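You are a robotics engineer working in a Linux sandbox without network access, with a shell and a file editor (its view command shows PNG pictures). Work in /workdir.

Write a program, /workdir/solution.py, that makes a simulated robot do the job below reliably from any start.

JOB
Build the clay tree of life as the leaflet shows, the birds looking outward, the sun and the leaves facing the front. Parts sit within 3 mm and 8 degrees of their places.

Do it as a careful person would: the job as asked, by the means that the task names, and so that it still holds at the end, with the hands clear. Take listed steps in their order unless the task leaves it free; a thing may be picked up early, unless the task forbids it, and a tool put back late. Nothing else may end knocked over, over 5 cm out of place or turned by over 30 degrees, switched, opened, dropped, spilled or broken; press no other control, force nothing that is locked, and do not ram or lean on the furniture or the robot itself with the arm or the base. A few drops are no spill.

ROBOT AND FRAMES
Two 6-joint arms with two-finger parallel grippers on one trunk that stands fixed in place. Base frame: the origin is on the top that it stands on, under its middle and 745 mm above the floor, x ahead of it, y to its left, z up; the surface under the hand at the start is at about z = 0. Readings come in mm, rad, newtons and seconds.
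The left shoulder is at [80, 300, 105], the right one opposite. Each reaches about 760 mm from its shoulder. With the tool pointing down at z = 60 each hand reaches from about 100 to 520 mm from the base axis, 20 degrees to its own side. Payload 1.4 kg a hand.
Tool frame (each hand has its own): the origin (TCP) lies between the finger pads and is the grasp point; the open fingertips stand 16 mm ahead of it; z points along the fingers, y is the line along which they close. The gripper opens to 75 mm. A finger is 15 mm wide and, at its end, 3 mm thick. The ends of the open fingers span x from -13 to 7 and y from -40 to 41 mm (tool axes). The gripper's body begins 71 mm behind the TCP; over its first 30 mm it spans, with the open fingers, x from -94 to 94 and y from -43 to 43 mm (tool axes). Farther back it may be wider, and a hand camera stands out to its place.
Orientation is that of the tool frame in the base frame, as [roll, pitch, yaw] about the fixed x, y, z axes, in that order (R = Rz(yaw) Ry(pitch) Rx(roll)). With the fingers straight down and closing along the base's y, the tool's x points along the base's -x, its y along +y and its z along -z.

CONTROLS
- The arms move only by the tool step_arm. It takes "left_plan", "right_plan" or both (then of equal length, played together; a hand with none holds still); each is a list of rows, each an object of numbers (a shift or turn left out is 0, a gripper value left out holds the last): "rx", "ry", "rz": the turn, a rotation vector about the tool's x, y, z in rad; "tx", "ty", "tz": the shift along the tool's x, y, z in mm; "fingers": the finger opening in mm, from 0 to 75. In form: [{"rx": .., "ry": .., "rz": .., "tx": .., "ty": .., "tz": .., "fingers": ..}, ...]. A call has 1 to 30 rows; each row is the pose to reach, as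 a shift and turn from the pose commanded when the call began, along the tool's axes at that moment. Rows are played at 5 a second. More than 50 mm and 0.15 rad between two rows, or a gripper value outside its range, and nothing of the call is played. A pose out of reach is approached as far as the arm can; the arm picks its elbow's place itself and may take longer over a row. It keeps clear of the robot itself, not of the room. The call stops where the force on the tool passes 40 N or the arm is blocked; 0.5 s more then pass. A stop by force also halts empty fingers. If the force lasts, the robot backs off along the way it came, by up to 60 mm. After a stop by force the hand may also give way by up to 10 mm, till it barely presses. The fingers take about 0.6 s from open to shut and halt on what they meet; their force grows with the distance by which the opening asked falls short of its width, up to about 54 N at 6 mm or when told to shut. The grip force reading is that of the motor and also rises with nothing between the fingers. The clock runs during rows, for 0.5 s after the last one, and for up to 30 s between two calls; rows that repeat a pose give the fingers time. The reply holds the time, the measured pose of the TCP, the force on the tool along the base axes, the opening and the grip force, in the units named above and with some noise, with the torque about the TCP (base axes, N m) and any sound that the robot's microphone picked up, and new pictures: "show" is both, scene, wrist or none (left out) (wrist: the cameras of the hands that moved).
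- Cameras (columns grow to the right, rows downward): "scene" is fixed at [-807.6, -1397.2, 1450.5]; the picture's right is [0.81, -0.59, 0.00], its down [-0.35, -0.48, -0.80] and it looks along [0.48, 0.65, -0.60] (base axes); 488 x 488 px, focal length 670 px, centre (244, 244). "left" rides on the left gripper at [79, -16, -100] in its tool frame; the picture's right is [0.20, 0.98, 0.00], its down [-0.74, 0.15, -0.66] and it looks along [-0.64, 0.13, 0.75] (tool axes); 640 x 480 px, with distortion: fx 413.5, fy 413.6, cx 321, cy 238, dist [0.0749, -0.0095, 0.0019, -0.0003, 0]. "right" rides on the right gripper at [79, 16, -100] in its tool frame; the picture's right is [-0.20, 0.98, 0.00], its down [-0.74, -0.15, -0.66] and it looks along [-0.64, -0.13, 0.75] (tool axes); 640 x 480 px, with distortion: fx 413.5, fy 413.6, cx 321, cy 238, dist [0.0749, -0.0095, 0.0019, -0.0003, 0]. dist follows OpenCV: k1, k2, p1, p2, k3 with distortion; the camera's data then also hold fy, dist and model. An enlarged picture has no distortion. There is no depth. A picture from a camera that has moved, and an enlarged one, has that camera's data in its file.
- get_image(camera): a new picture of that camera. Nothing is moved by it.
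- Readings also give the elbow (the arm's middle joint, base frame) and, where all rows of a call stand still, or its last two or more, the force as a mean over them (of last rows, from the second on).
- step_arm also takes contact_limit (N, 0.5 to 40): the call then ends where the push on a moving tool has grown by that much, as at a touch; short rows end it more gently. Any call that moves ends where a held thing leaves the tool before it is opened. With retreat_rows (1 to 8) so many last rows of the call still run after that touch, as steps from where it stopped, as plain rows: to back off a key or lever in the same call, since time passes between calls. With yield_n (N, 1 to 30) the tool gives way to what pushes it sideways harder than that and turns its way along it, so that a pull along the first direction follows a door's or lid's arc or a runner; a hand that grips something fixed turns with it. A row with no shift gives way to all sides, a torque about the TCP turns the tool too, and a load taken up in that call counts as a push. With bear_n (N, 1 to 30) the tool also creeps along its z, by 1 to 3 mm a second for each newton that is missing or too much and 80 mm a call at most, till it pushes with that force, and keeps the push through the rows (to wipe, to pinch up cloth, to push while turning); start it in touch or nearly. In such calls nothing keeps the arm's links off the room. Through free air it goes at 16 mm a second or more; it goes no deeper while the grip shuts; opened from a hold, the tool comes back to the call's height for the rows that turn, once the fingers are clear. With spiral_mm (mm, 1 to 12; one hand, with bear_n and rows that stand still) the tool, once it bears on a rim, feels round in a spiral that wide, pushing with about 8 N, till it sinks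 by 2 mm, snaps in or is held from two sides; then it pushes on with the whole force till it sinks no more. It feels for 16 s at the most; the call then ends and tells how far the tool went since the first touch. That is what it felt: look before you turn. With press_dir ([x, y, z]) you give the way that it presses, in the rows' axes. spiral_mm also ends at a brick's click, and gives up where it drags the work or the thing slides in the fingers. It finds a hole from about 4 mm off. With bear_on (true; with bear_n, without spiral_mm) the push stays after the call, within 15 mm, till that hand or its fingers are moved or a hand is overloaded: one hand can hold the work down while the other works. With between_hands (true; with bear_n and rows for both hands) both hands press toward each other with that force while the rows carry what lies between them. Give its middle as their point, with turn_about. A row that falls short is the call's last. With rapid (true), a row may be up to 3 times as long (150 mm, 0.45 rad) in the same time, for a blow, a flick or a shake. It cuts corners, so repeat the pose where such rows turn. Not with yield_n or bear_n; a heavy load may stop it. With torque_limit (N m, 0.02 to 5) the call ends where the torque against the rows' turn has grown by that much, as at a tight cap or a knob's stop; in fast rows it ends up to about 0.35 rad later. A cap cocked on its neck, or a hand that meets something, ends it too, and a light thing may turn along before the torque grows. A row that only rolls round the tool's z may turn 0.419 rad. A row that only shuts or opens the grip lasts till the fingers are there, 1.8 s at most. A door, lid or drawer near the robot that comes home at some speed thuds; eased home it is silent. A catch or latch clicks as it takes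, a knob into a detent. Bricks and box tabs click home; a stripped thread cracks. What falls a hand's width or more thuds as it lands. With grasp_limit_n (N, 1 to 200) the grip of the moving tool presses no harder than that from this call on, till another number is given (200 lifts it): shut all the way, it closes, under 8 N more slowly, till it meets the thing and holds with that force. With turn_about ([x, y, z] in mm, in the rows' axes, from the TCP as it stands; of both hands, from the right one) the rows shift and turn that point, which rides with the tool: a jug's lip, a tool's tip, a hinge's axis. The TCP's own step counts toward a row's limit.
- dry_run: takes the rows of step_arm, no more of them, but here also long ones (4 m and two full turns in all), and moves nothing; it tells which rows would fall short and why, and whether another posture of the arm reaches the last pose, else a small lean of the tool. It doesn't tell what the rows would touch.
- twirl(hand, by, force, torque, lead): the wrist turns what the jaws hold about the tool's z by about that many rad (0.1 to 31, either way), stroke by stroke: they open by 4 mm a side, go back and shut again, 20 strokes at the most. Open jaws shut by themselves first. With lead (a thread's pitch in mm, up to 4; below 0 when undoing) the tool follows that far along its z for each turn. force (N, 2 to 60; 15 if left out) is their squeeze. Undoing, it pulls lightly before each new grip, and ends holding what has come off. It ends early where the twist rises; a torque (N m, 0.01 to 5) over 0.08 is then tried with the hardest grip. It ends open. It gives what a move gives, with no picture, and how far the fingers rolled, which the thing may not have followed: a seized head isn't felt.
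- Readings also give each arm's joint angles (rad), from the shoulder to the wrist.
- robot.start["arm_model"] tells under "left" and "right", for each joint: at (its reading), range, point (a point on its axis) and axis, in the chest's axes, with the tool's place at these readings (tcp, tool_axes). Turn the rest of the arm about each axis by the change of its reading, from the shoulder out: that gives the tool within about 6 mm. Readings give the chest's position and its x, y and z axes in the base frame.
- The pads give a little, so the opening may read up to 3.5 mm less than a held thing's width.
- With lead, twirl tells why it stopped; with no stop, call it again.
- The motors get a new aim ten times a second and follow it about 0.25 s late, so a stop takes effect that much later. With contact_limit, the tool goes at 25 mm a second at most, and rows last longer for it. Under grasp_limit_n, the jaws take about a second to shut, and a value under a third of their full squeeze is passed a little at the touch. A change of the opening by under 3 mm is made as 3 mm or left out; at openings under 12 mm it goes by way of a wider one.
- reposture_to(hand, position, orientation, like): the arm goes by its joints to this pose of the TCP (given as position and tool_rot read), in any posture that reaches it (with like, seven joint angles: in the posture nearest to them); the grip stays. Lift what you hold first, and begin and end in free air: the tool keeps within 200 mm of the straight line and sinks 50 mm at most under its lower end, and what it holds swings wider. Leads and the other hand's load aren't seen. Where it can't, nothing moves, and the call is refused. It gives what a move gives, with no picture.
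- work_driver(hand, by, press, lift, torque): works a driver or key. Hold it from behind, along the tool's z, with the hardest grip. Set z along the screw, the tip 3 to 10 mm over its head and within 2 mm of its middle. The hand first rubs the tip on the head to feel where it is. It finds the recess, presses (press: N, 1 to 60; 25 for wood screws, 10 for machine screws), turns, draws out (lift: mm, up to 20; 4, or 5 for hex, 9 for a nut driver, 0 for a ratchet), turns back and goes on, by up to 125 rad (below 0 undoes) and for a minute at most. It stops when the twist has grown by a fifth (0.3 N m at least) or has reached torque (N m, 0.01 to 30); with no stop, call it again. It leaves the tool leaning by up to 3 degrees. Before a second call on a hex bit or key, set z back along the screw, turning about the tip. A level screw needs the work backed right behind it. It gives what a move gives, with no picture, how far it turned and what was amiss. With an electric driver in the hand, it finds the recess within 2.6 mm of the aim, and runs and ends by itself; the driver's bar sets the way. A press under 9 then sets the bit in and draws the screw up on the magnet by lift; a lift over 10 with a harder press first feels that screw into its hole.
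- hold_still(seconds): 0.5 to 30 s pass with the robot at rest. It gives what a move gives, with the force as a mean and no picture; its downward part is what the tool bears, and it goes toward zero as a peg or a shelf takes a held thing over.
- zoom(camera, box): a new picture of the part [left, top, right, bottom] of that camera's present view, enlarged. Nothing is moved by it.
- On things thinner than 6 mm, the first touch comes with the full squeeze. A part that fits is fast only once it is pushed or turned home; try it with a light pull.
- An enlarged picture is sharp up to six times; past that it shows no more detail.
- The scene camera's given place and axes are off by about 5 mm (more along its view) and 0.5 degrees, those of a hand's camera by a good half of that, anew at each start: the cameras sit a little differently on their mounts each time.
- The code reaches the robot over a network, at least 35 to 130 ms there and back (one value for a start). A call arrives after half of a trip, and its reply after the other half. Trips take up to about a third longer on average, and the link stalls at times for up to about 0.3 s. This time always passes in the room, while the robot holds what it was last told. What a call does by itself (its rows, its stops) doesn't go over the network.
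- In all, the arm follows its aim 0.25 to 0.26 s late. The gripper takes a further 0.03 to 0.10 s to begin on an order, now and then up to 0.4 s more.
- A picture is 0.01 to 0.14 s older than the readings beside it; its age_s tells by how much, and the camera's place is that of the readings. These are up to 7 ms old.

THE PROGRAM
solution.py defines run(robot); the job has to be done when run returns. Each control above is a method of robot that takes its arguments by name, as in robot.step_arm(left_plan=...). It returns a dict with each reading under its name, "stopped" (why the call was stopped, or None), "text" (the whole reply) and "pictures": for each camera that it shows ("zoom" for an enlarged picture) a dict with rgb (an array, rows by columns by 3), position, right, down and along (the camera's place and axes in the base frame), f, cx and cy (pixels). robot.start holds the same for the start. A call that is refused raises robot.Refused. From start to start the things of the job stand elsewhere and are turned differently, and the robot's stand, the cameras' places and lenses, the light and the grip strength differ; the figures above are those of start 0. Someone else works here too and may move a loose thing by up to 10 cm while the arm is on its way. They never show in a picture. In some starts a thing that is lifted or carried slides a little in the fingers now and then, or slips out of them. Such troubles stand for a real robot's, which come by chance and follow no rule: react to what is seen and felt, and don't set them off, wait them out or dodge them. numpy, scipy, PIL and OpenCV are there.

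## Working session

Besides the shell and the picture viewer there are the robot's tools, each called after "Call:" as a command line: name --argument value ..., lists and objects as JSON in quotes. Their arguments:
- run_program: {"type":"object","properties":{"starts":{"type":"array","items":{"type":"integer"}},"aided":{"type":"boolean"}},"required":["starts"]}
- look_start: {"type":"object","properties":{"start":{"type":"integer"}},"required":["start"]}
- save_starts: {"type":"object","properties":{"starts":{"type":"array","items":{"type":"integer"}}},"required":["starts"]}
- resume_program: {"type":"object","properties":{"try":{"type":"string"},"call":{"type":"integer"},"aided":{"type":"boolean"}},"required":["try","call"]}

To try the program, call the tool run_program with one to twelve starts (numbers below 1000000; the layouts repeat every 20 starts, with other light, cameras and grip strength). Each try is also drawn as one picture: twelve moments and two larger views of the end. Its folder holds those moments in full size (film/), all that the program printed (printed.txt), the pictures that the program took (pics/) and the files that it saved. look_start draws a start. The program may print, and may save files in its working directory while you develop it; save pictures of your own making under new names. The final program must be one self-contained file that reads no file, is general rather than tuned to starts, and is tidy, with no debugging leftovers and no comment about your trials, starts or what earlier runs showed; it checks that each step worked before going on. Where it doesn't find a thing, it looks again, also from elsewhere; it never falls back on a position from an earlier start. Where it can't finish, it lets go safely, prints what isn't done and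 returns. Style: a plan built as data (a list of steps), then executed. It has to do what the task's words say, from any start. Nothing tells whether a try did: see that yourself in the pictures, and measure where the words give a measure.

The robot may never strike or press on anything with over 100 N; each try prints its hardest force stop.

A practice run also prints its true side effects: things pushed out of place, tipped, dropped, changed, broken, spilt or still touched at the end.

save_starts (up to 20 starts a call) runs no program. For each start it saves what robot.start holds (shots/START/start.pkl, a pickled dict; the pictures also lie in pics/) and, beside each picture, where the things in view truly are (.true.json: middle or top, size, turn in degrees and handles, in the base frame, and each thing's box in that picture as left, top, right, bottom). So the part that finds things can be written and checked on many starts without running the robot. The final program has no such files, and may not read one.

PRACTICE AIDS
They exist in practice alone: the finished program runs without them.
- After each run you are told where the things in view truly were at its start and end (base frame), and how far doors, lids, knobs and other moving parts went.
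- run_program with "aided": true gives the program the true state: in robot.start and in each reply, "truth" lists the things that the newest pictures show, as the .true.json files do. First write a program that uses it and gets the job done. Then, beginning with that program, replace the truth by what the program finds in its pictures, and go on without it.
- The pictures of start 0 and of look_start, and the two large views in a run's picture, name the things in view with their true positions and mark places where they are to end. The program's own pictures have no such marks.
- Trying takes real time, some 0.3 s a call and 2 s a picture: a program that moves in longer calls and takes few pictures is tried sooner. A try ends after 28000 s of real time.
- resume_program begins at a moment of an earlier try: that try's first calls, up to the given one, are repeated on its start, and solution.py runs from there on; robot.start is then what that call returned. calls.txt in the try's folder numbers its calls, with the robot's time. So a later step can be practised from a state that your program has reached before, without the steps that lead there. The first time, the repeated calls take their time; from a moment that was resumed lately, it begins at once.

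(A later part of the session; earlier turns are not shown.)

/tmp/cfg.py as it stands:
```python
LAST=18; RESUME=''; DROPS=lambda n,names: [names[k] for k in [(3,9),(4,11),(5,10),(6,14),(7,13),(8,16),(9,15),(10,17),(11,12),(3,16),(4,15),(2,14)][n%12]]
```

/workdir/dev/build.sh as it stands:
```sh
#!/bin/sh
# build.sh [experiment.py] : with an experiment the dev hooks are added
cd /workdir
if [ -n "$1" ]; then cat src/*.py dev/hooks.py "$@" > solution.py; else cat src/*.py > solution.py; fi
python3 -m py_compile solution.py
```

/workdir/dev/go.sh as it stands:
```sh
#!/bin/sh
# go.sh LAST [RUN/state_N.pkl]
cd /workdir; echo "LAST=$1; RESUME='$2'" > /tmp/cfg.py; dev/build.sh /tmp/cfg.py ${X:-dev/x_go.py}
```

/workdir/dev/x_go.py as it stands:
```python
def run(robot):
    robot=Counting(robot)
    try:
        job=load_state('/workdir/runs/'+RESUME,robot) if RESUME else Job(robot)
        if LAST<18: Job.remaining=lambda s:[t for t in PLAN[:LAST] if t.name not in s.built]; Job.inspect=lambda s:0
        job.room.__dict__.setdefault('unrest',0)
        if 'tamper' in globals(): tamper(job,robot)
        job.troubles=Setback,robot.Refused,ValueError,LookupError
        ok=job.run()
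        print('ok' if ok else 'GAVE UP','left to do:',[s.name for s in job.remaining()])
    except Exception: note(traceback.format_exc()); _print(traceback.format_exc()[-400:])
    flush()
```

```bash
cd /workdir; dev/go.sh 10 023_start114/state_c678.pkl; sed -n 1,200p dev/hooks.py; grep -n "^67[0-9]\|^68[0-2]" runs/023_start114/calls.txt | cut -c1-200
```

```text
# ======== dev hooks (never in the final program)
import sys, re, pickle, time, traceback, io, glob, os
TIMES=Counter(); LOG=[]; CALLS=[0]; T0=time.time()
class Counting:
    def __init__(s,robot): s.r=robot; s.start=robot.start; s.Refused=robot.Refused
    def __getattr__(s,name):
        if name.startswith('__'): raise AttributeError(name)
        f=getattr(s.r,name)
        def call(**kw):
            CALLS[0]+=1; t0=time.time(); r=f(**kw); s.clock=r.get('clock'); TIMES[name]+=time.time()-t0
            for t in r.get('truth') or []:
                key=(t['name'],); now=(tuple(t.get('centre',())),t.get('yaw'),t.get('tilt'))
                if now not in TRUTH.setdefault(key,[])[-2:] and 'centre' in t: TRUTH[key].append(now); _truth.append(f"[{CALLS[0]}] {t['name']} {now}")
            extra=[l for l in r['text'].split('\n') if not re.match(r'(clock|(left|right)_[a-z_ ]*|chest [a-z]*|picture.*|truth|(left|right) joints allow.*):',l)]
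            if name not in('get_image','zoom') and extra: note('text',name,extra)
            return r
        return call
_txt=[]; TRUTH={}; _truth=[]
def note(*a):
    f=lambda x: np.array2string(x,precision=1,suppress_small=True,max_line_width=200,separator=' ').replace('[ ','[').replace('  ',' ') if isinstance(x,np.ndarray) else f'{x:.2f}' if isinstance(x,(float,np.floating)) else str(x)
    _txt.append(f'[{CALLS[0]}] '+' '.join(map(f,a)))
def flush():
    open('truth.txt','w').write('\n'.join(_truth)+'\n')
    open('log.txt','w').write('\n'.join(_txt)+'\n'); pickle.dump(LOG,open('log.pkl','wb'))
_placed=Arm.placed
def placed(self,data):
    p=_placed(self,data); p.call=CALLS[0]
    LOG.append(dict(t='pic',call=CALLS[0],side=self.side,data={k:v for k,v in data.items() if k!='rgb'},p=p.camera.p,R=p.camera.R,tp=self.pose.p,tR=self.pose.R,gap=self.gap,motors=self.motors,play=self.play,cmd=self.chain.solve(self.command,self.motors)[0]))
    return p
Arm.placed=placed
_name=lambda s:next((k for k,v in SHAPES.items() if v is s),None) or next((('hand',g,sd) for sd in(1,-1) for g in range(80) if (g,sd) in _hands and _hands[g,sd] is s),None)
_hands={}; _hs=hand_shape
def hand_shape(g,sd): _hands[int(g),sd]=_hs(g,sd); return _hands[int(g),sd]
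_pp=lambda P:(P.p,P.R)
_fit=Fit.__init__; QUIET=[False]
def fit_init(self,pictures,shape,guess,spread,others=(),search=4.0,focus=WHOLE):
    _fit(self,pictures,shape,guess,spread,others,search,focus)
    LOG.append(dict(t='fit',call=CALLS[0],kind=_name(shape),pics=[(getattr(p,'call',None),_pp(p.camera),[(_name(s),_pp(q)) for s,q in p.hands]) for p in pictures],guess=_pp(guess),pose=_pp(self.pose),spread=spread,search=search,focus=focus,score=self.score,scores=self.scores,others=[(_name(s),_pp(q)) for s,q in others],quiet=QUIET[0]))
    if not QUIET[0]: note(f' fit#{len(LOG)-1}',_name(shape),'/'.join(f'{s:.2f}' for s in self.scores),'d',self.pose(focus[0])-guess(focus[0]),np.degrees(turn_vector(self.pose.R@guess.R.T)))
Fit.__init__=fit_init
def after(cls,name,what):
    f=getattr(cls,name)
    def g(self,*a,**k):
        r=f(self,*a,**k); note(*what(self,r,*a,**k)); return r
    setattr(cls,name,g)
after(Arm,'inch',lambda s,r,g,*a,**k:('  inch',s.side,'off',r,'deg',float(s.pose.angle_to(g)),'F',np.array(s.reply[s.side+'_force'])))
after(Arm,'set_fingers',lambda s,r,o,**k:('  fingers',o,'gap',s.gap,'force',s.reply[s.side+'_grip_force']))
def _off(a):
    c=copy(a.calibration); c.use(c.values); return a.pose.p-c.base(a.chain.forward(a.posture)[0].p)
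after(Placing,'sight',lambda s,r,*a:(' SIGHT' if s.arm.held else ' CHECK','xy',s.error.p[:2],'over',s.error.p[2]-(s.seat.rise if s.arm.held else 0),'lean',np.degrees(s.error.up[:2]),'yaw',s.error.yaw,'offsets',_off(s.arm),_off(s.watcher),'gap',s.arm.gap,'chi',_chi()))
after(Placing,'view_tree',lambda s,r,*a:(' TREE',*(('yaw',wrap(s.bough.place.yaw,180),'at',s.bough.place.p,'lean',np.degrees(s.bough.pose.up[:2])) if s.bough else ()),*(('trunk',s.tree[0].pose.p,s.tree[0].pose.yaw) if s.tree else ()),'offsets',_off(s.arm),_off(s.watcher),'chi',_chi()))
_S=[None]; _si=Sightings.__init__
def sinit(s,*a): _S[0]=s; _si(s,*a)
Sightings.__init__=sinit
def _chi():
    out=[]
    for arm,thing,seen,pivot,w in _S[0].found: e=(arm.pose*seen).step_from(thing.pose,pivot); out.append(round(e@w@e))
    return '/'.join(map(str,out))
_hold=measure_hold
def measure_hold(room,arm):
    b=arm.held.place; r=_hold(room,arm); d=arm.held.place.step_from(b,b.inverse().p); note(' HOLD',r,'moved',d[:3],np.degrees(d[3:]),'gap',arm.gap); return r
_hunt=hunt
def hunt(*a,**k):
    q=QUIET[0]; QUIET[0]=True; n=len(LOG)
    try: r=_hunt(*a,**k)
    finally: QUIET[0]=q; del LOG[n:]
    if not q: note(' HUNT',_name(a[1]),r.score,'turned',float(r.pose.angle_to(a[2])))
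    return r
def _tg(c):
    t=c.target
    return ('none',) if t is None else ('HANDOVER at',c.arm.tool_at(c.arrival).p) if isinstance(t,Carry) else (t.support.kind,t.pose().p,'tilt',t.pose().tilt)
after(Job,'redirect',lambda s,r,*a:(' REDIRECT to',*_tg(s.carry),'cost',s.carry.cost))
after(Job,'fetch',lambda s,r,*a:(' TARGET',*_tg(s.carry),'as planned',bool(r)))
_print=print
def print(*a):
    note('PRINT',*a)
    if sys.exc_info()[0] and not isinstance(sys.exc_info()[1],Setback): note(traceback.format_exc())
    if not str(a[0]).startswith('Setback'): _print(*a)
_work=Job.work_on
def work_on(self,step):
    note('STEP',step.name); _work(self,step); save_state(self,str(len(self.built)-1) if step.name in self.built else f'c{CALLS[0]}')
Job.work_on=work_on
_clear=Job.get_clear
def get_clear(self): save_state(self,f'c{CALLS[0]}'); _clear(self)
Job.get_clear=get_clear
after(Arm,'sweep',lambda s,r,P,*a:('  sweep',s.side,len(P),'off',s.pose.p-s.tool_at(P[-1]).p))
after(Placing,'arrive',lambda s,r:(' watcher at',s.watcher.pose(s.watcher.calibration.mount.p)-s.mouth,'own',s.arm.pose(s.arm.calibration.mount.p)-s.mouth))
_take=grip
def grip(room,c):
    yw=lambda g:round(np.degrees(np.arctan2(-g.R[0,1],g.R[1,1]))); g=c.thing.pose*c.grasp
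    note('TAKE',c.thing.kind,c.thing.pose.p,c.arm.side,'yaw',yw(g),'w',c.width,'at',c.grasp(8*Z),'pitch',round(np.degrees(np.arccos(-c.grasp.up[2]))),'roll',round(np.degrees(np.arcsin(c.grasp.R[2,1]))),'cost',c.cost,'lies',c.thing.pose.tilt,'FROM HAND' if c.thing.carrier in room.arms else ''); return _take(room,c)
_survey=Job.survey
def survey(self,*a,**k):
    QUIET[0]=True
    try: return _survey(self,*a,**k)
    finally:
        QUIET[0]=False
        for t in self.room.things:
            if t not in self.built.values() or t.kind=='trunk': note('  found',t.kind,t.pose.p,'yaw',t.pose.yaw,'tilt',t.pose.tilt)
        note('area',self.room.area)
        for n,t in self.built.items():
            if t.seat: e=t.seat.error_of(t); note('  built',n,e.p,'tilt',e.tilt,'yaw',e.yaw,'world',t.pose.p)
        save_state(self,f'c{CALLS[0]}' if len(self.built)>1 else '0')
Job.survey=survey
class _P(pickle.Pickler):
    def persistent_id(s,o):
        if isinstance(o,Counting): return 'robot'
        if isinstance(o,type) and globals().get(o.__name__) is o and o.__module__==Job.__module__: return o.__name__
        if isinstance(o,np.ndarray) and o.ndim==3 and o.dtype==np.uint8: return 'rgb'
def save_state(job,name):
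    with open(f'state_{name}.pkl','wb') as f: _P(f).dump((CALLS[0],job))
    note('STATE',name,'call',CALLS[0],'real',round(time.time()-T0),'cpu',round(time.process_time()),{k:round(v) for k,v in TIMES.items()}); flush()
def load_state(path,robot):
    u=pickle.Unpickler
    class U(u):
        def persistent_load(s,k): return robot if k=='robot' else np.zeros((480,640,3),np.uint8) if k=='rgb' else globals()[k]
    CALLS[0],job=U(open(path,'rb')).load(); return job
_shift=shift_trunk
def shift_trunk(room,trunk,by): note('SHIFT',by); _shift(room,trunk,by); note(' shifted to',trunk.pose.p,trunk.pose.yaw)
_shove=shove
def shove(room,c):
    g=c.thing.pose*c.grasp; note('SHOVE',c.thing.kind,c.thing.pose.p,c.arm.side,'by',c.target,'tip',g(14.5*Z),'along',g.up*100,'cost',c.cost); _shove(room,c)
_adv=Job.advance
def advance(self):
    if time.time()-T0>9000: raise RuntimeError('dev time limit')
    return _adv(self)
Job.advance=advance
670:670 1707.5 s step_arm
671:671 1707.6 s get_image
672:672 1711.1 s step_arm
673:673 1711.2 s get_image
674:674 1715.9 s step_arm
675:675 1720.3 s step_arm
676:676 1720.3 s get_image
677:677 1724.9 s step_arm
678:678 1729.1 s step_arm
679:679 1760.2 s step_arm
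680:680 1761.4 s step_arm
681:681 1762.9 s step_arm
682:682 1764.2 s step_arm
```

Call:
resume_program --try "023_start114" --call 678 --aided true

```text
start 114: the program ran to its end; ended at 2322 s after 197 calls; force stops 0; side effects: none; picture: runs/024_start114/film.png
truly, at the start (base frame, mm): tree trunk middle [330.0, 95.0, 90.0], turned -90.0 degrees; long bough middle [460.0, 315.0, 35.0], turned -90.0 degrees; trunk bead middle [330.0, 462.0, 29.0], turned -90.0 degrees; short bough middle [460.0, -260.0, 32.0], turned -90.0 degrees; clay sun middle [330.0, -342.0, 47.0], turned -90.0 degrees; clay leaf middle [330.0, 289.0, 37.0], turned -90.0 degrees; pink clay flower middle [245.0, 346.0, 33.0], turned -90.0 degrees; candle holder middle [245.0, 288.0, 29.0], turned -90.0 degrees; yellow clay flower middle [245.0, 404.0, 33.0], turned -90.0 degrees; clay bird middle [330.0, 347.0, 37.0], turned -90.0 degrees; thin candle middle [245.0, 462.0, 47.0], turned -90.0 degrees; clay leaf middle [245.0, -283.0, 37.0], turned -90.0 degrees; pink clay flower middle [330.0, -168.0, 33.0], turned -90.0 degrees; candle holder middle [330.0, -226.0, 29.0], turned -90.0 degrees; yellow clay flower middle [245.0, -168.0, 33.0], turned -90.0 degrees; clay bird middle [245.0, -225.0, 37.0], turned -90.0 degrees
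truly, at the end (base frame, mm): tree trunk middle [330.0, 95.0, 90.0], turned -90.0 degrees; long bough middle [333.0, 96.0, 95.0], turned -90.0 degrees; trunk bead middle [332.0, 95.0, 111.0], turned 117.0 degrees; short bough middle [460.0, -260.0, 32.0], turned -90.0 degrees; clay sun middle [330.0, -342.0, 47.0], turned -90.0 degrees; clay leaf middle [333.0, 151.0, 101.0], turned -91.0 degrees; pink clay flower middle [332.0, 196.0, 107.0], turned -107.0 degrees; yellow clay flower middle [245.0, 404.0, 33.0], turned -90.0 degrees; clay bird middle [330.0, 347.0, 37.0], turned -90.0 degrees; thin candle middle [245.0, 462.0, 47.0], turned -90.0 degrees; clay leaf middle [333.0, 41.0, 101.0], turned -90.0 degrees; pink clay flower middle [334.0, -4.0, 107.0], turned -89.0 degrees; candle holder middle [334.0, -52.0, 123.0], turned -83.0 degrees; yellow clay flower middle [245.0, -168.0, 33.0], turned -90.0 degrees; clay bird middle [245.0, -225.0, 37.0], turned -90.0 degrees; thin candle middle [245.0, -342.0, 47.0], turned -90.0 degrees
ok left to do: []
```

```bash
cd /workdir; grep -v "fit#\|inch\|sweep" runs/024_start114/log.txt | cut -c1-190 | head -70; grep bead runs/024_start114/truth.txt | head -20
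```

```text
[745]   found trunk [352.8 95.6  0. ] yaw 0.07 tilt 0.00
[745]   found bead [355. 211.6 39.8] yaw 21.59 tilt 179.68
[745]   found short bough [480.5 -259.5  0.1] yaw -0.08 tilt 0.15
[745]   found sun [350.7 -341.5  -0.1] yaw -0.22 tilt 0.34
[745]   found yellow flower [265.7 -167.8  17.2] yaw -0.14 tilt 0.77
[745]   found yellow flower [265.1 404.5 17.5] yaw 0.02 tilt 0.74
[745]   found bird [350.7 346.2 18.1] yaw -0.17 tilt 1.05
[745]   found bird [265.8 -225.5  17.7] yaw 0.07 tilt 0.93
[745]   found candle [267.9 461.4 -0.7] yaw -0.52 tilt 1.37
[745]   found candle [265.7 -341.9  -0.7] yaw 11.16 tilt 0.46
[745] area [[248.5 -393.6]
 [540.5 588.7]]
[745]   built pear [0.1 0. 0.1] tilt 0.23 yaw -0.00 world [318.7 135.5 20.1]
[745]   built apple [0.1 -0.2 0.7] tilt 0.19 yaw 0.00 world [319.  55.8 20.7]
[745]   built long bough [0.2 0.3 -0.2] tilt 0.00 yaw 0.43 world [353.  95.9 59.8]
[745]   built left leaf [0.1 0. -0.2] tilt 0.20 yaw -1.66 world [352.6 151.  81.6]
[745]   built right leaf [-0.1 -0.2 -0.1] tilt 0.37 yaw -0.44 world [353.5 40.8 81.8]
[745]   built left pink flower [0.1 0.3 -0.1] tilt 0.22 yaw -0.00 world [352.4 196.2 91.8]
[745]   built right pink flower [0.1 0.3 -0. ] tilt 0.09 yaw 0.00 world [354.1 -3.8 91.8]
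[745]   built left holder [0.2 0.1 -0. ] tilt 0.25 yaw -0.00 world [351.9 244.1 109.8]
[745]   built right holder [-0.3 0.2 0.1] tilt 0.24 yaw 0.00 world [354.1 -51.9 110. ]
[745] STATE c745 call 745 real 1697 cpu 24 {'reposture_to': 1, 'step_arm': 104, 'get_image': 21}
[745] STEP bead
[745] SHOVE bead [355. 211.6 39.8] right by [39. 22.5 0. ] tip [331.5 198.  6.8] along [80.9 20.1 -55.2] cost -5.98
[746]   fingers 2 gap 1.90 force 0.10
[753] PRINT Setback: no hand could take the bead where it lay.
[753] STATE c753 call 753 real 1758 cpu 31 {'reposture_to': 1, 'step_arm': 158, 'get_image': 21, 'zoom': 1}
[754]   fingers None gap 74.90 force 0.10
[755]   fingers None gap 1.90 force 0.10
[821]   found trunk [352.8 95.7 -0. ] yaw 0.11 tilt 0.00
[821]   found short bough [480.5 -259.5  0.1] yaw -0.08 tilt 0.15
[821]   found bead [390. 224.2  0. ] yaw 1.16 tilt 0.37
[821]   found sun [350.8 -341.5  -0.1] yaw -0.01 tilt 0.33
[821]   found yellow flower [265.6 -167.7  17.8] yaw -0.31 tilt 0.96
[821]   found yellow flower [265.3 404.6 17.5] yaw 0.01 tilt 0.63
[821]   found bird [350.8 346.3 17.4] yaw -0.33 tilt 0.78
[821]   found bird [265.7 -225.1  18. ] yaw -0.01 tilt 0.35
[821]   found candle [266. 463.1 -0.8] yaw 2.48 tilt 0.45
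[821]   found candle [265.6 -341.4  -0.5] yaw 8.29 tilt 0.09
[821] area [[248.5 -393.6]
 [540.5 588.7]]
[821]   built pear [0.1 0. 0.1] tilt 0.23 yaw -0.00 world [318.7 135.5 20.1]
[821]   built apple [0.1 -0.2 0.7] tilt 0.19 yaw 0.00 world [319.  55.8 20.7]
[821]   built long bough [0.2 0.3 -0.2] tilt 0.00 yaw 0.37 world [353.  96.  59.8]
[821]   built left leaf [0.1 0. -0.2] tilt 0.20 yaw -1.66 world [352.6 151.  81.6]
[821]   built right leaf [-0.1 -0.2 -0.1] tilt 0.37 yaw -0.44 world [353.4 40.8 81.8]
[821]   built left pink flower [0.1 0.3 -0.1] tilt 0.22 yaw 0.00 world [352.4 196.2 91.8]
[821]   built right pink flower [0.1 0.3 -0. ] tilt 0.09 yaw 0.00 world [354.  -3.7 91.8]
[821]   built left holder [0.2 0.1 -0. ] tilt 0.25 yaw -0.00 world [351.9 244.1 109.8]
[821]   built right holder [-0.3 0.2 0.1] tilt 0.24 yaw 0.00 world [354. -51.9 110. ]
[821] STATE c821 call 821 real 1943 cpu 89 {'reposture_to': 1, 'step_arm': 267, 'get_image': 39, 'zoom': 1}
[821] STEP bead
[821] TAKE bead [390. 224.2  0. ] left yaw 1 w 40 at [-1. 0. 14.] pitch 0 roll 0 cost 11.47 lies 0.37 
[822]   fingers 54.00 gap 54.00 force 0.00
[828]   fingers 0 gap 34.80 force 17.70
[829]   fingers None gap 34.80 force 17.40
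[831]  HOLD True moved [-0.  0.1 -0.2] [0.2 -0.2 -0. ] gap 34.80
[831]  TARGET mat [265.5 -13.6  0. ] tilt 0.00 as planned True
[834]  HOLD True moved [0.1 -0. -0. ] [-0. 0. 0.] gap 34.80
[838] STATE c838 call 838 real 2029 cpu 106 {'reposture_to': 1, 'step_arm': 334, 'get_image': 39, 'zoom': 2}
[838] STEP bead
[838] TAKE bead [265.5 -13.6  0. ] left yaw -75 w 40 at [3.  0.8 14.8] pitch 40 roll 0 cost 2.72 lies 0.00 
[844]   fingers 0 gap 37.20 force 16.90
[845]   fingers None gap 37.20 force 16.40
[847]  HUNT bead 0.36 turned 21.06
[847]  HOLD True moved [-0.2 0.7 0.1] [0.2 0.1 -0.2] gap 37.20
[847]  TARGET trunk [352.8 95.7 82. ] tilt 0.00 as planned True
[851]  TREE trunk [352.8 95.7 -0. ] 0.10 offsets [0. 0. 0.] [0.1 -0.3 0.5] chi 0
[854]  TREE trunk [352.8 95.7 -0. ] 0.08 offsets [0. 0. 0.] [-0.3 -0.5 0.7] chi 0
[855]  watcher at [-83.1 -247.2 112.3] own [-116.2  48.6  62.4]
[679] trunk bead ((334.0, 211.0, 29.0), -175.0, 0)
[752] trunk bead ((370.0, 224.0, 29.0), 158.0, 0)
[828] trunk bead ((370.0, 223.0, 29.0), 158.0, 0)
[830] trunk bead ((369.0, 224.0, 57.0), 158.0, 0)
[832] trunk bead ((350.0, 41.0, 219.0), 95.0, 31)
[833] trunk bead ((242.0, -12.0, 42.0), 67.0, 1)
[835] trunk bead ((245.0, -14.0, 35.0), 67.0, 0)
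[836] trunk bead ((245.0, -15.0, 30.0), 67.0, 0)
[837] trunk bead ((246.0, -15.0, 29.0), 67.0, 0)
[844] trunk bead ((245.0, -15.0, 29.0), 67.0, 0)
[846] trunk bead ((246.0, -16.0, 42.0), 67.0, 0)
[848] trunk bead ((347.0, 105.0, 250.0), 96.0, 19)
[849] trunk bead ((295.0, 366.0, 292.0), 156.0, 2)
[852] trunk bead ((348.0, 243.0, 254.0), 139.0, 1)
[855] trunk bead ((331.0, 95.0, 205.0), 117.0, 1)
[860] trunk bead ((331.0, 95.0, 196.0), 117.0, 0)
[863] trunk bead ((332.0, 94.0, 195.0), 117.0, 0)
[864] trunk bead ((332.0, 94.0, 194.0), 117.0, 0)
[867] trunk bead ((331.0, 95.0, 184.0), 117.0, 0)
[870] trunk bead ((331.0, 95.0, 136.0), 117.0, 0)
```

```bash
cd /workdir; cat src/a_geometry.py src/b_mesh.py src/c_models.py
```

```text
from collections import Counter, namedtuple
from contextlib import suppress
from copy import copy
from functools import cache, cached_property, lru_cache
from itertools import chain, islice, product, repeat, tee
from operator import attrgetter

import cv2
import numpy as np
from scipy.ndimage import median_filter
from scipy.optimize import least_squares
from scipy.spatial import cKDTree
from scipy.spatial.distance import cdist
from scipy.spatial.transform import Rotation

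# --------------------------------------------------------------------------- geometry

X, Y, Z = np.eye(3)


def length(v):
    return np.linalg.norm(v, axis=-1)


def unit(v):
    v = np.asarray(v, float)
    return v / np.maximum(length(v)[..., None], 1e-12)


def turn(vector):
    """Rotation matrix of a rotation vector, or of each of many."""
    return Rotation.from_rotvec(np.array(vector, float)).as_matrix()


def turn_vector(matrix):
    return Rotation.from_matrix(np.array(matrix)).as_rotvec()


def about(axis, degrees):
    return turn(np.multiply.outer(np.radians(degrees), axis))


def turn_onto(a, b):
    """The shortest rotation that takes direction a to direction b."""
    axis = np.cross(a, b)
    return turn(unit(axis) * np.arctan2(length(axis), np.dot(a, b)))


def angle_between(a, b):
    return np.degrees(np.arccos(np.clip((unit(a) * unit(b)).sum(-1), -1, 1)))


def wrap(value, period):
    return (value + period / 2) % period - period / 2


def rotated(matrix, vector):
    return (matrix @ np.asarray(vector, float)[..., None])[..., 0]


def in_radians(spread):
    """Three lengths and three angles, the angles in radians."""
    return np.r_[spread[:3], np.radians(spread[3:])]


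def combinations(*values):
    """One array for each list of values, which together run through all their combinations."""
    return np.array(list(product(*values)), float).T


class Pose:
    """A rigid transform, or many of them: position p (mm) and rotation matrix R."""

    def __init__(self, p=(0, 0, 0), R=np.eye(3)):
        self.p, self.R = np.array(p, float), np.array(R, float)

    @classmethod
    def from_axes(cls, p, axes):
        return cls(p, Rotation.from_matrix(np.transpose(axes)).as_matrix())

    def __mul__(self, other):
        return Pose(self.p + rotated(self.R, other.p), self.R @ other.R)

    def __call__(self, points):
        points = np.asarray(points, float)
        return points @ self.R.swapaxes(-1, -2) + (self.p[:, None] if self.p.ndim == points.ndim == 2 else self.p)

    def __getitem__(self, index):
        return Pose(self.p[index], np.broadcast_to(self.R, self.p.shape + (3,))[index])

    def inverse(self):
        back = self.R.swapaxes(-1, -2)
        return Pose(-rotated(back, self.p), back)

    def shifted(self, by):
        return Pose(self.p + by, self.R)

    def turned(self, matrix, pivot):
        return Pose(pivot + rotated(matrix, self.p - pivot), matrix @ self.R)

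    def nudged(self, step, pivot):
        """Turned about a point by the rotation vector step[3:], and shifted by step[:3]."""
        return self.turned(turn(step[3:]), pivot).shifted(step[:3])

    def step_from(self, other, point):
        """The nudge, about a point of the other pose's frame, that leads from that pose to this one."""
        return np.r_[self(point) - other(point), turn_vector(self.R @ other.R.T)]

    def towards(self, other, shares):
        return Pose(self.p + np.multiply.outer(shares, other.p - self.p),
                    turn(np.multiply.outer(shares, turn_vector(other.R @ self.R.T))) @ self.R)

    def angle_to(self, other):
        return np.degrees(length(turn_vector(other.R @ self.R.swapaxes(-1, -2))))

    @property
    def up(self):
        return self.R[..., 2]

    @property
    def yaw(self):
        return np.degrees(np.arctan2(self.R[1, 0] - self.R[0, 1], self.R[0, 0] + self.R[1, 1]))

    @property
    def tilt(self):
        return angle_between(self.up, Z)


# --------------------------------------------------------------------------- shapes of the things

COLOURS = dict(
    orange=(175, 80, 35), pink=(190, 62, 120), yellow=(200, 155, 35), green=(62, 125, 42), lime=(135, 160, 50),
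    red=(175, 48, 48), blue=(52, 82, 175), purple=(88, 50, 130), teal=(38, 112, 125), white=(185, 183, 180),
    clay=(165, 85, 58), wood=(145, 112, 68), gold=(180, 125, 28), dark=(40, 36, 34))
COLOUR_NAMES = list(COLOURS)


def skin(rings, colour):
    """Triangles over a stack of closed rings of points; colour is one name, or one for each band."""
    rings = np.asarray(rings, float)
    count, n = rings.shape[:2]
    k, i = (a.ravel() for a in np.meshgrid(np.arange(count - 1), np.arange(n), indexing='ij'))
    a, b = k * n + i, k * n + (i + 1) % n
    names = [colour] * (count - 1) if isinstance(colour, str) else colour
    paint = np.array([COLOUR_NAMES.index(name) for name in names])[k]
    return rings.reshape(-1, 3), np.r_[np.c_[a, b, b + n], np.c_[a, b + n, a + n]], np.r_[paint, paint]


def lathe(colour, sides, profile, at=(0, 0, 0), axis=Z, phase=0, petals=0):
    """A turned body. The profile runs (radius, height[, ripple]) from the bottom over the outside to the top."""
    t = (np.arange(sides) + phase) * 2 * np.pi / sides
    rings = []
    for r, z, *ripple in profile:
        r = r + sum(ripple) * np.cos(petals * t)
        rings.append(np.c_[r * np.cos(t), r * np.sin(t), np.full(sides, z)])
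    return skin(np.array(rings) @ turn_onto(Z, axis).T + at, colour)


def slab(colour, corners, half, bevel, at=(0, 0, 0), mirror=False):
    """A convex plate that faces x, with corners (y, z) running from +y over the top, and eased edges."""
    c = np.array(corners, float)
    if mirror:
        c = np.r_[c, (c * [-1, 1])[::-1]]
    out = unit(np.roll(c, -1, 0) - c) @ [[0, -1], [1, 0]]
    mitre = out + np.roll(out, 1, 0)
    inner = c - bevel * mitre / (mitre * out).sum(1, keepdims=True)
    middle = np.tile(c.mean(0), (len(c), 1))
    layers = [(middle, -half), (inner, -half), (c, bevel - half), (c, half - bevel), (inner, half), (middle, half)]
    return skin(np.array([np.c_[np.full(len(c), x), ring] for ring, x in layers]) + at, colour)


def block(colour, layers, at=(0, 0, 0)):
    """An upright bar from layers (half length in x, half length in y, cut off the corners, height)."""
    signs = np.array([(1, 1), (1, 1), (-1, 1), (-1, 1), (-1, -1), (-1, -1), (1, -1), (1, -1)])
    cuts = np.array([(0, 1), (1, 0), (1, 0), (0, 1)] * 2)
    return skin([np.c_[signs * ([a, b] - cuts * cut), np.full(8, z)] + at for a, b, cut, z in layers], colour)


def hub(colour, sides, profile, hole):
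    """A turned body with a square hole through it."""
    t = np.arange(sides) * 2 * np.pi / sides
    circle = np.c_[np.cos(t), np.sin(t)]
    square = hole * circle / np.abs(circle).max(1, keepdims=True)
    layers = [(square, profile[0][1])] + [(r * circle, z) for r, z in profile] + [(square, profile[-1][1])]
    return skin([np.c_[ring, np.full(sides, z)] for ring, z in layers + layers[:1]], colour)


def branch(colour, radius, path, sides=12):
    """A round limb along a path of (y, z)."""
    path = np.c_[np.zeros(len(path)), path]
    legs = unit(np.diff(path, axis=0))
    along = unit(np.r_[legs[:1], legs[:-1] + legs[1:], legs[-1:]])
    t = np.arange(sides)[:, None] * 2 * np.pi / sides
    rings = [p + radius * (np.cos(t) * X + np.sin(t) * np.cross(a, X)) for p, a in zip(path, along)]
    return skin([np.tile(path[0], (sides, 1))] + rings + [np.tile(path[-1], (sides, 1))], colour)


def knob(colour, at, radius):
    profile = [(0, -1), (.4, -1), (1, -.25), (1, .25), (.4, 1), (0, 1)]
    return lathe(colour, 8, np.array(profile) * radius, at)


def around(count, solid, axis=Z, centre=(0, 0, 0)):
    """Copies of a solid, evenly spaced round an axis."""
    points, faces, paint = solid
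    return merge([((points - centre) @ turn(axis * 2 * np.pi * k / count).T + centre, faces, paint)
                  for k in range(count)])


def merge(solids):
    starts = np.cumsum([0] + [len(s[0]) for s in solids])
    return (np.concatenate([s[0] for s in solids]), np.concatenate([s[1] + k for s, k in zip(solids, starts)]),
            np.concatenate([s[2] for s in solids]))


def thinned(points, spacing):
    return points[np.unique(np.floor(points / spacing), axis=0, return_index=True)[1]]


class Shape:
    """A coloured triangle mesh that knows which of its edges show from a viewpoint."""

    def __init__(self, *solids):
        self.points, faces, paint = merge(solids)
        a, b, c = self.points[faces].transpose(1, 0, 2)
        normals = np.cross(b - a, c - a)
        real = np.linalg.norm(normals, axis=1) > 1e-6
        self.faces, self.paint, self.normals = faces[real], paint[real], unit(normals[real])
        _, first, same = np.unique(self.points.round(4) + 0.0, axis=0, return_index=True, return_inverse=True)
        ends = np.sort(first[same.ravel()][self.faces[:, [0, 1, 1, 2, 2, 0]].reshape(-1, 2)], axis=1)
        order = np.lexsort(ends.T)
        pair = np.flatnonzero((ends[order[:-1]] == ends[order[1:]]).all(1))
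        self.edges = ends[order[pair]]
        self.sides = np.c_[order[pair], order[pair + 1]] // 3
        left, right = self.sides.T
        self.sharp = ((self.normals[left] * self.normals[right]).sum(1) < .6) | (self.paint[left] != self.paint[right])

    def scatter(self, count):
        """Points strewn evenly over the surface, and the face of each."""
        a, b, c = self.points[self.faces].transpose(1, 0, 2)
        area = np.cumsum(length(np.cross(b - a, c - a)))
        k = np.searchsorted(area, (np.arange(count) + .5) / count * area[-1])
        u, v = np.sort(np.outer(np.arange(count), [.754878, .569840]) % 1).T[..., None]
        return a[k] * u + b[k] * (v - u) + c[k] * (1 - v), k

    @cached_property
    def volume(self):
        a, b, c = self.points[self.faces].transpose(1, 0, 2)
        return (np.cross(a, b) * c).sum() / 6

    @cached_property
    def middle(self):
        """The centre of gravity."""
        a, b, c = self.points[self.faces].transpose(1, 0, 2)
        return (np.cross(a, b) * c).sum(1) @ (a + b + c) / (24 * self.volume)

    @cached_property
    def cloud(self):
        """Points about 3 mm apart all over the surface."""
        return thinned(np.r_[self.points, self.scatter(30000)[0]], 3)

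    def facing(self, eye):
        return ((eye - self.points[self.faces[:, 0]]) * self.normals).sum(1) > 0

    def drawn_edges(self, eye):
        front = self.facing(eye)[self.sides]
        return np.flatnonzero((front[:, 0] != front[:, 1]) | (front.all(1) & self.sharp))


RACK_TOP = 16
MAT_THICKNESS = 9


def hole(radius, at):
    return lathe('dark', 16, [(0, 0), (radius, 0), (radius, .05), (0, .05)], at)


def rack(radius):
    """The piece of a rack that belongs to one of its holes."""
    return Shape(block('wood', [(0, 0, 0, 0), (15, 30, 0, 0), (15, 30, 0, RACK_TOP), (0, 0, 0, RACK_TOP)]),
                 hole(radius, RACK_TOP * Z))


def peg():
    return lathe('wood', 12, [(0, -14), (2.0, -14), (3.0, -12.5), (3.0, 0), (0, 0)])


def flower(petals, heart):
    return Shape(
        peg(), lathe('green', 16, [(0, 0), (6.5, 0), (6.5, 8.2), (8.7, 12), (0, 12)]),
        lathe(petals, 48, [(0, 12), (9.4, 12, .7), (15.1, 17, 1.3), (16.2, 25, 1.5), (12.2, 27, 1.1), (5, 24.5, .4),
                           (0, 24.5)], petals=8),
        lathe(heart, 8, [(0, 24), (5.1, 24), (5.1, 26.6), (2, 29.6), (0, 29.6)]))


def socket(y, z):
    body = lathe(['white'] * 6 + ['dark'] * 2, 20, [(0, -20.8), (8.2, -20.8), (12.5, -15.8), (12.5, -2), (11, 0),
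                                                    (4.3, 0), (3.3, -1), (3.3, -15), (0, -15)], (0, y, z))
    return merge([body, knob('pink', (11.8, y, z - 10), 2.8), knob('pink', (-11.8, y, z - 10), 2.8)])


def bough(sockets, limbs, dots):
    half = [socket(y, z) for y, z in sockets] + [branch('teal', 7.3, path) for path in limbs]
    half += [knob('yellow', (x, y, z), 2.3) for y, z in dots for x in (-6.8, 6.8)]
    return Shape(hub('teal', 24, [(16, 0), (19, 4), (19, 18), (16, 22)], 7.45), around(2, merge(half)))


def make_shapes():
    return {
        'peg rack': rack(3.5),
        'candle rack': rack(8),
        'stub': Shape(block('wood', [(6, 6, 0, 0), (6, 6, 0, 14), (0, 0, 0, 14)])),
        'trunk': Shape(
            block('clay', [(0, 0, 0, 0), (52.4, 65, 0, 0), (52.4, 65, 0, 22), (0, 0, 0, 22)], (-2.5, 0, 0)),
            hole(3.4, (-34, 40, 22)), hole(3.4, (-34, -40, 22)),
            *[slab(colour, [(6.3, 4.3), (0, 17.2), (-6.3, 4.3)], .1, .01, (-54.9, 13.85 * (4 - k), 0))
              for k, colour in enumerate(['white', 'teal', 'yellow'] * 3)],
            lathe('teal', 24, [(0, 22), (28, 22), (18, 37), (16, 46), (21, 60), (0, 60)]),
            around(10, knob('white', (0, 18.2, 43.2), 2.85)),
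            block('wood', [(7, 7, 1.2, 60), (7, 7, 1.2, 161), (5.8, 5.8, 1.2, 162), (0, 0, 0, 162)])),
        'long bough': bough([(55, 22), (100, 32), (148, 52)],
                            [[(17, 11), (45, 10)], [(65, 10), (77.7, 10), (88.5, 20.2)],
                             [(110, 20), (123.8, 20.4), (136, 40)]], [(30, 12), (77.7, 11), (124, 21)]),
        'short bough': bough([(50, 28), (94, 46)],
                             [[(17, 11), (27.6, 10.5), (38.5, 16)], [(60, 16), (72, 16.3), (82.3, 34)]],
                             [(27.7, 12), (72, 17)]),
        'bead': Shape(lathe(['purple'] * 3 + ['gold'] + ['purple'] * 5, 24, [
            (10.5, 0), (16, 0), (14.7, 5.5), (21, 18), (21, 22), (14.7, 34.5), (16, 40), (10.5, 40), (10.5, 20),
            (10.5, 0)])),
        'sun': Shape(
            lathe('gold', 20, [(0, 0), (15.5, 0), (19, 4), (19, 17.3), (15.5, 21.7), (7.3, 28.3), (0, 28.3)]),
            lathe('gold', 24, [(0, -7.5), (10, -6.6), (20.1, -4), (20.1, 4), (10, 6.6), (0, 7.5)], (0, 0, 47.2), X),
            around(12, block('orange', [(2.9, 4.7, 0, 66), (2.9, .1, 0, 76), (0, 0, 0, 76)]), X, (0, 0, 47.2)),
            *[lathe('dark', 12, [(0, -7.3), (2, -7.3), (2, 7.3), (0, 7.3)], (0, y, 51.1), X) for y in (5.4, -5.4)]),
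        'holder': Shape(peg(), lathe('orange', 24, [
            (0, 0), (6.5, 0), (9.1, 3.0), (17, 8), (17, 10), (12, 10), (12.5, 22), (9, 22), (7.4, 19.2), (7.4, 9),
            (0, 9)])),
        'candle': Shape(lathe('white', 16, [(0, 0), (6.0, 0), (7, 1.0), (7, 70.5), (3, 76.5), (0, 76.5)]),
                        lathe('white', 6, [(0, 76.5), (.7, 76.5), (.7, 83.5), (0, 83.5)])),
        'pink flower': flower('pink', 'yellow'),
        'yellow flower': flower('yellow', 'pink'),
        'pear': Shape(peg(), lathe('lime', 16, [(0, 0), (6.0, 0), (12.1, 7.0), (12.1, 15.7), (7.1, 23.6), (5.2, 29),
                                                (2.5, 30), (0, 30)]),
                      lathe('dark', 6, [(0, 30), (1, 30), (1, 34), (0, 34)])),
        'apple': Shape(peg(), lathe('red', 16, [(0, 0), (6.1, 0), (13, 7.0), (13.1, 18.3), (8.1, 24.4), (0, 24.4)]),
                       lathe('dark', 6, [(0, 24.4), (1, 24.4), (1, 27.8), (0, 27.8)])),
        'leaf': Shape(
            peg(), lathe('green', 16, [(0, 0), (7, 0), (6, 6), (0, 6)]),
            slab('green', [(4.3, 5), (11.2, 15.9), (11.8, 18.3), (10.6, 20.5), (.7, 34.8), (-.8, 34.8), (-8.8, 23),
                           (-10.5, 18.2), (-9.8, 13.1), (-4.4, 5)], 3.7, .8),
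            slab('white', [(.75, 6.1), (.75, 29.3), (-.75, 29.3), (-.75, 6.1)], 4.2, .01)),
        'bird': Shape(
            peg(), lathe('yellow', 16, [(0, 0), (7, 0), (5.4, 8), (0, 8)]),
            lathe('blue', 16, [(0, -15), (4.6, -15), (8.3, -11), (10, -5), (10, 0), (9.2, 5), (6.5, 11), (3.4, 17),
                               (0, 17)], (0, 0, 16.2), unit([0, 10, -2])),
            lathe('blue', 12, [(0, -6.6), (2.9, -6.6), (7.1, -1.9), (7.1, 1.9), (2.9, 6.6), (0, 6.6)], (0, -12.1, 29.1)),
            lathe('yellow', 8, [(0, 0), (2.6, 0), (.4, 7.3), (0, 7.3)], (0, -19, 29.1), -Y),
            slab('pink', [(16, 14.6), (27.9, 24.2), (22, 32.9), (11.7, 20.2)], 2.8, .2),
            *[slab('white', [(11.8, 17.2), (-4.3, 18.7), (-5.8, 16.5), (-3.7, 13.1), (-.6, 11.7)], .9, .2, (x, 0, 0))
              for x in (9.9, -9.9)],
            *[knob('dark', (x, -14.2, 31.2), 1.15) for x in (6.5, -6.5)]),
    }


SHAPES = make_shapes()
```

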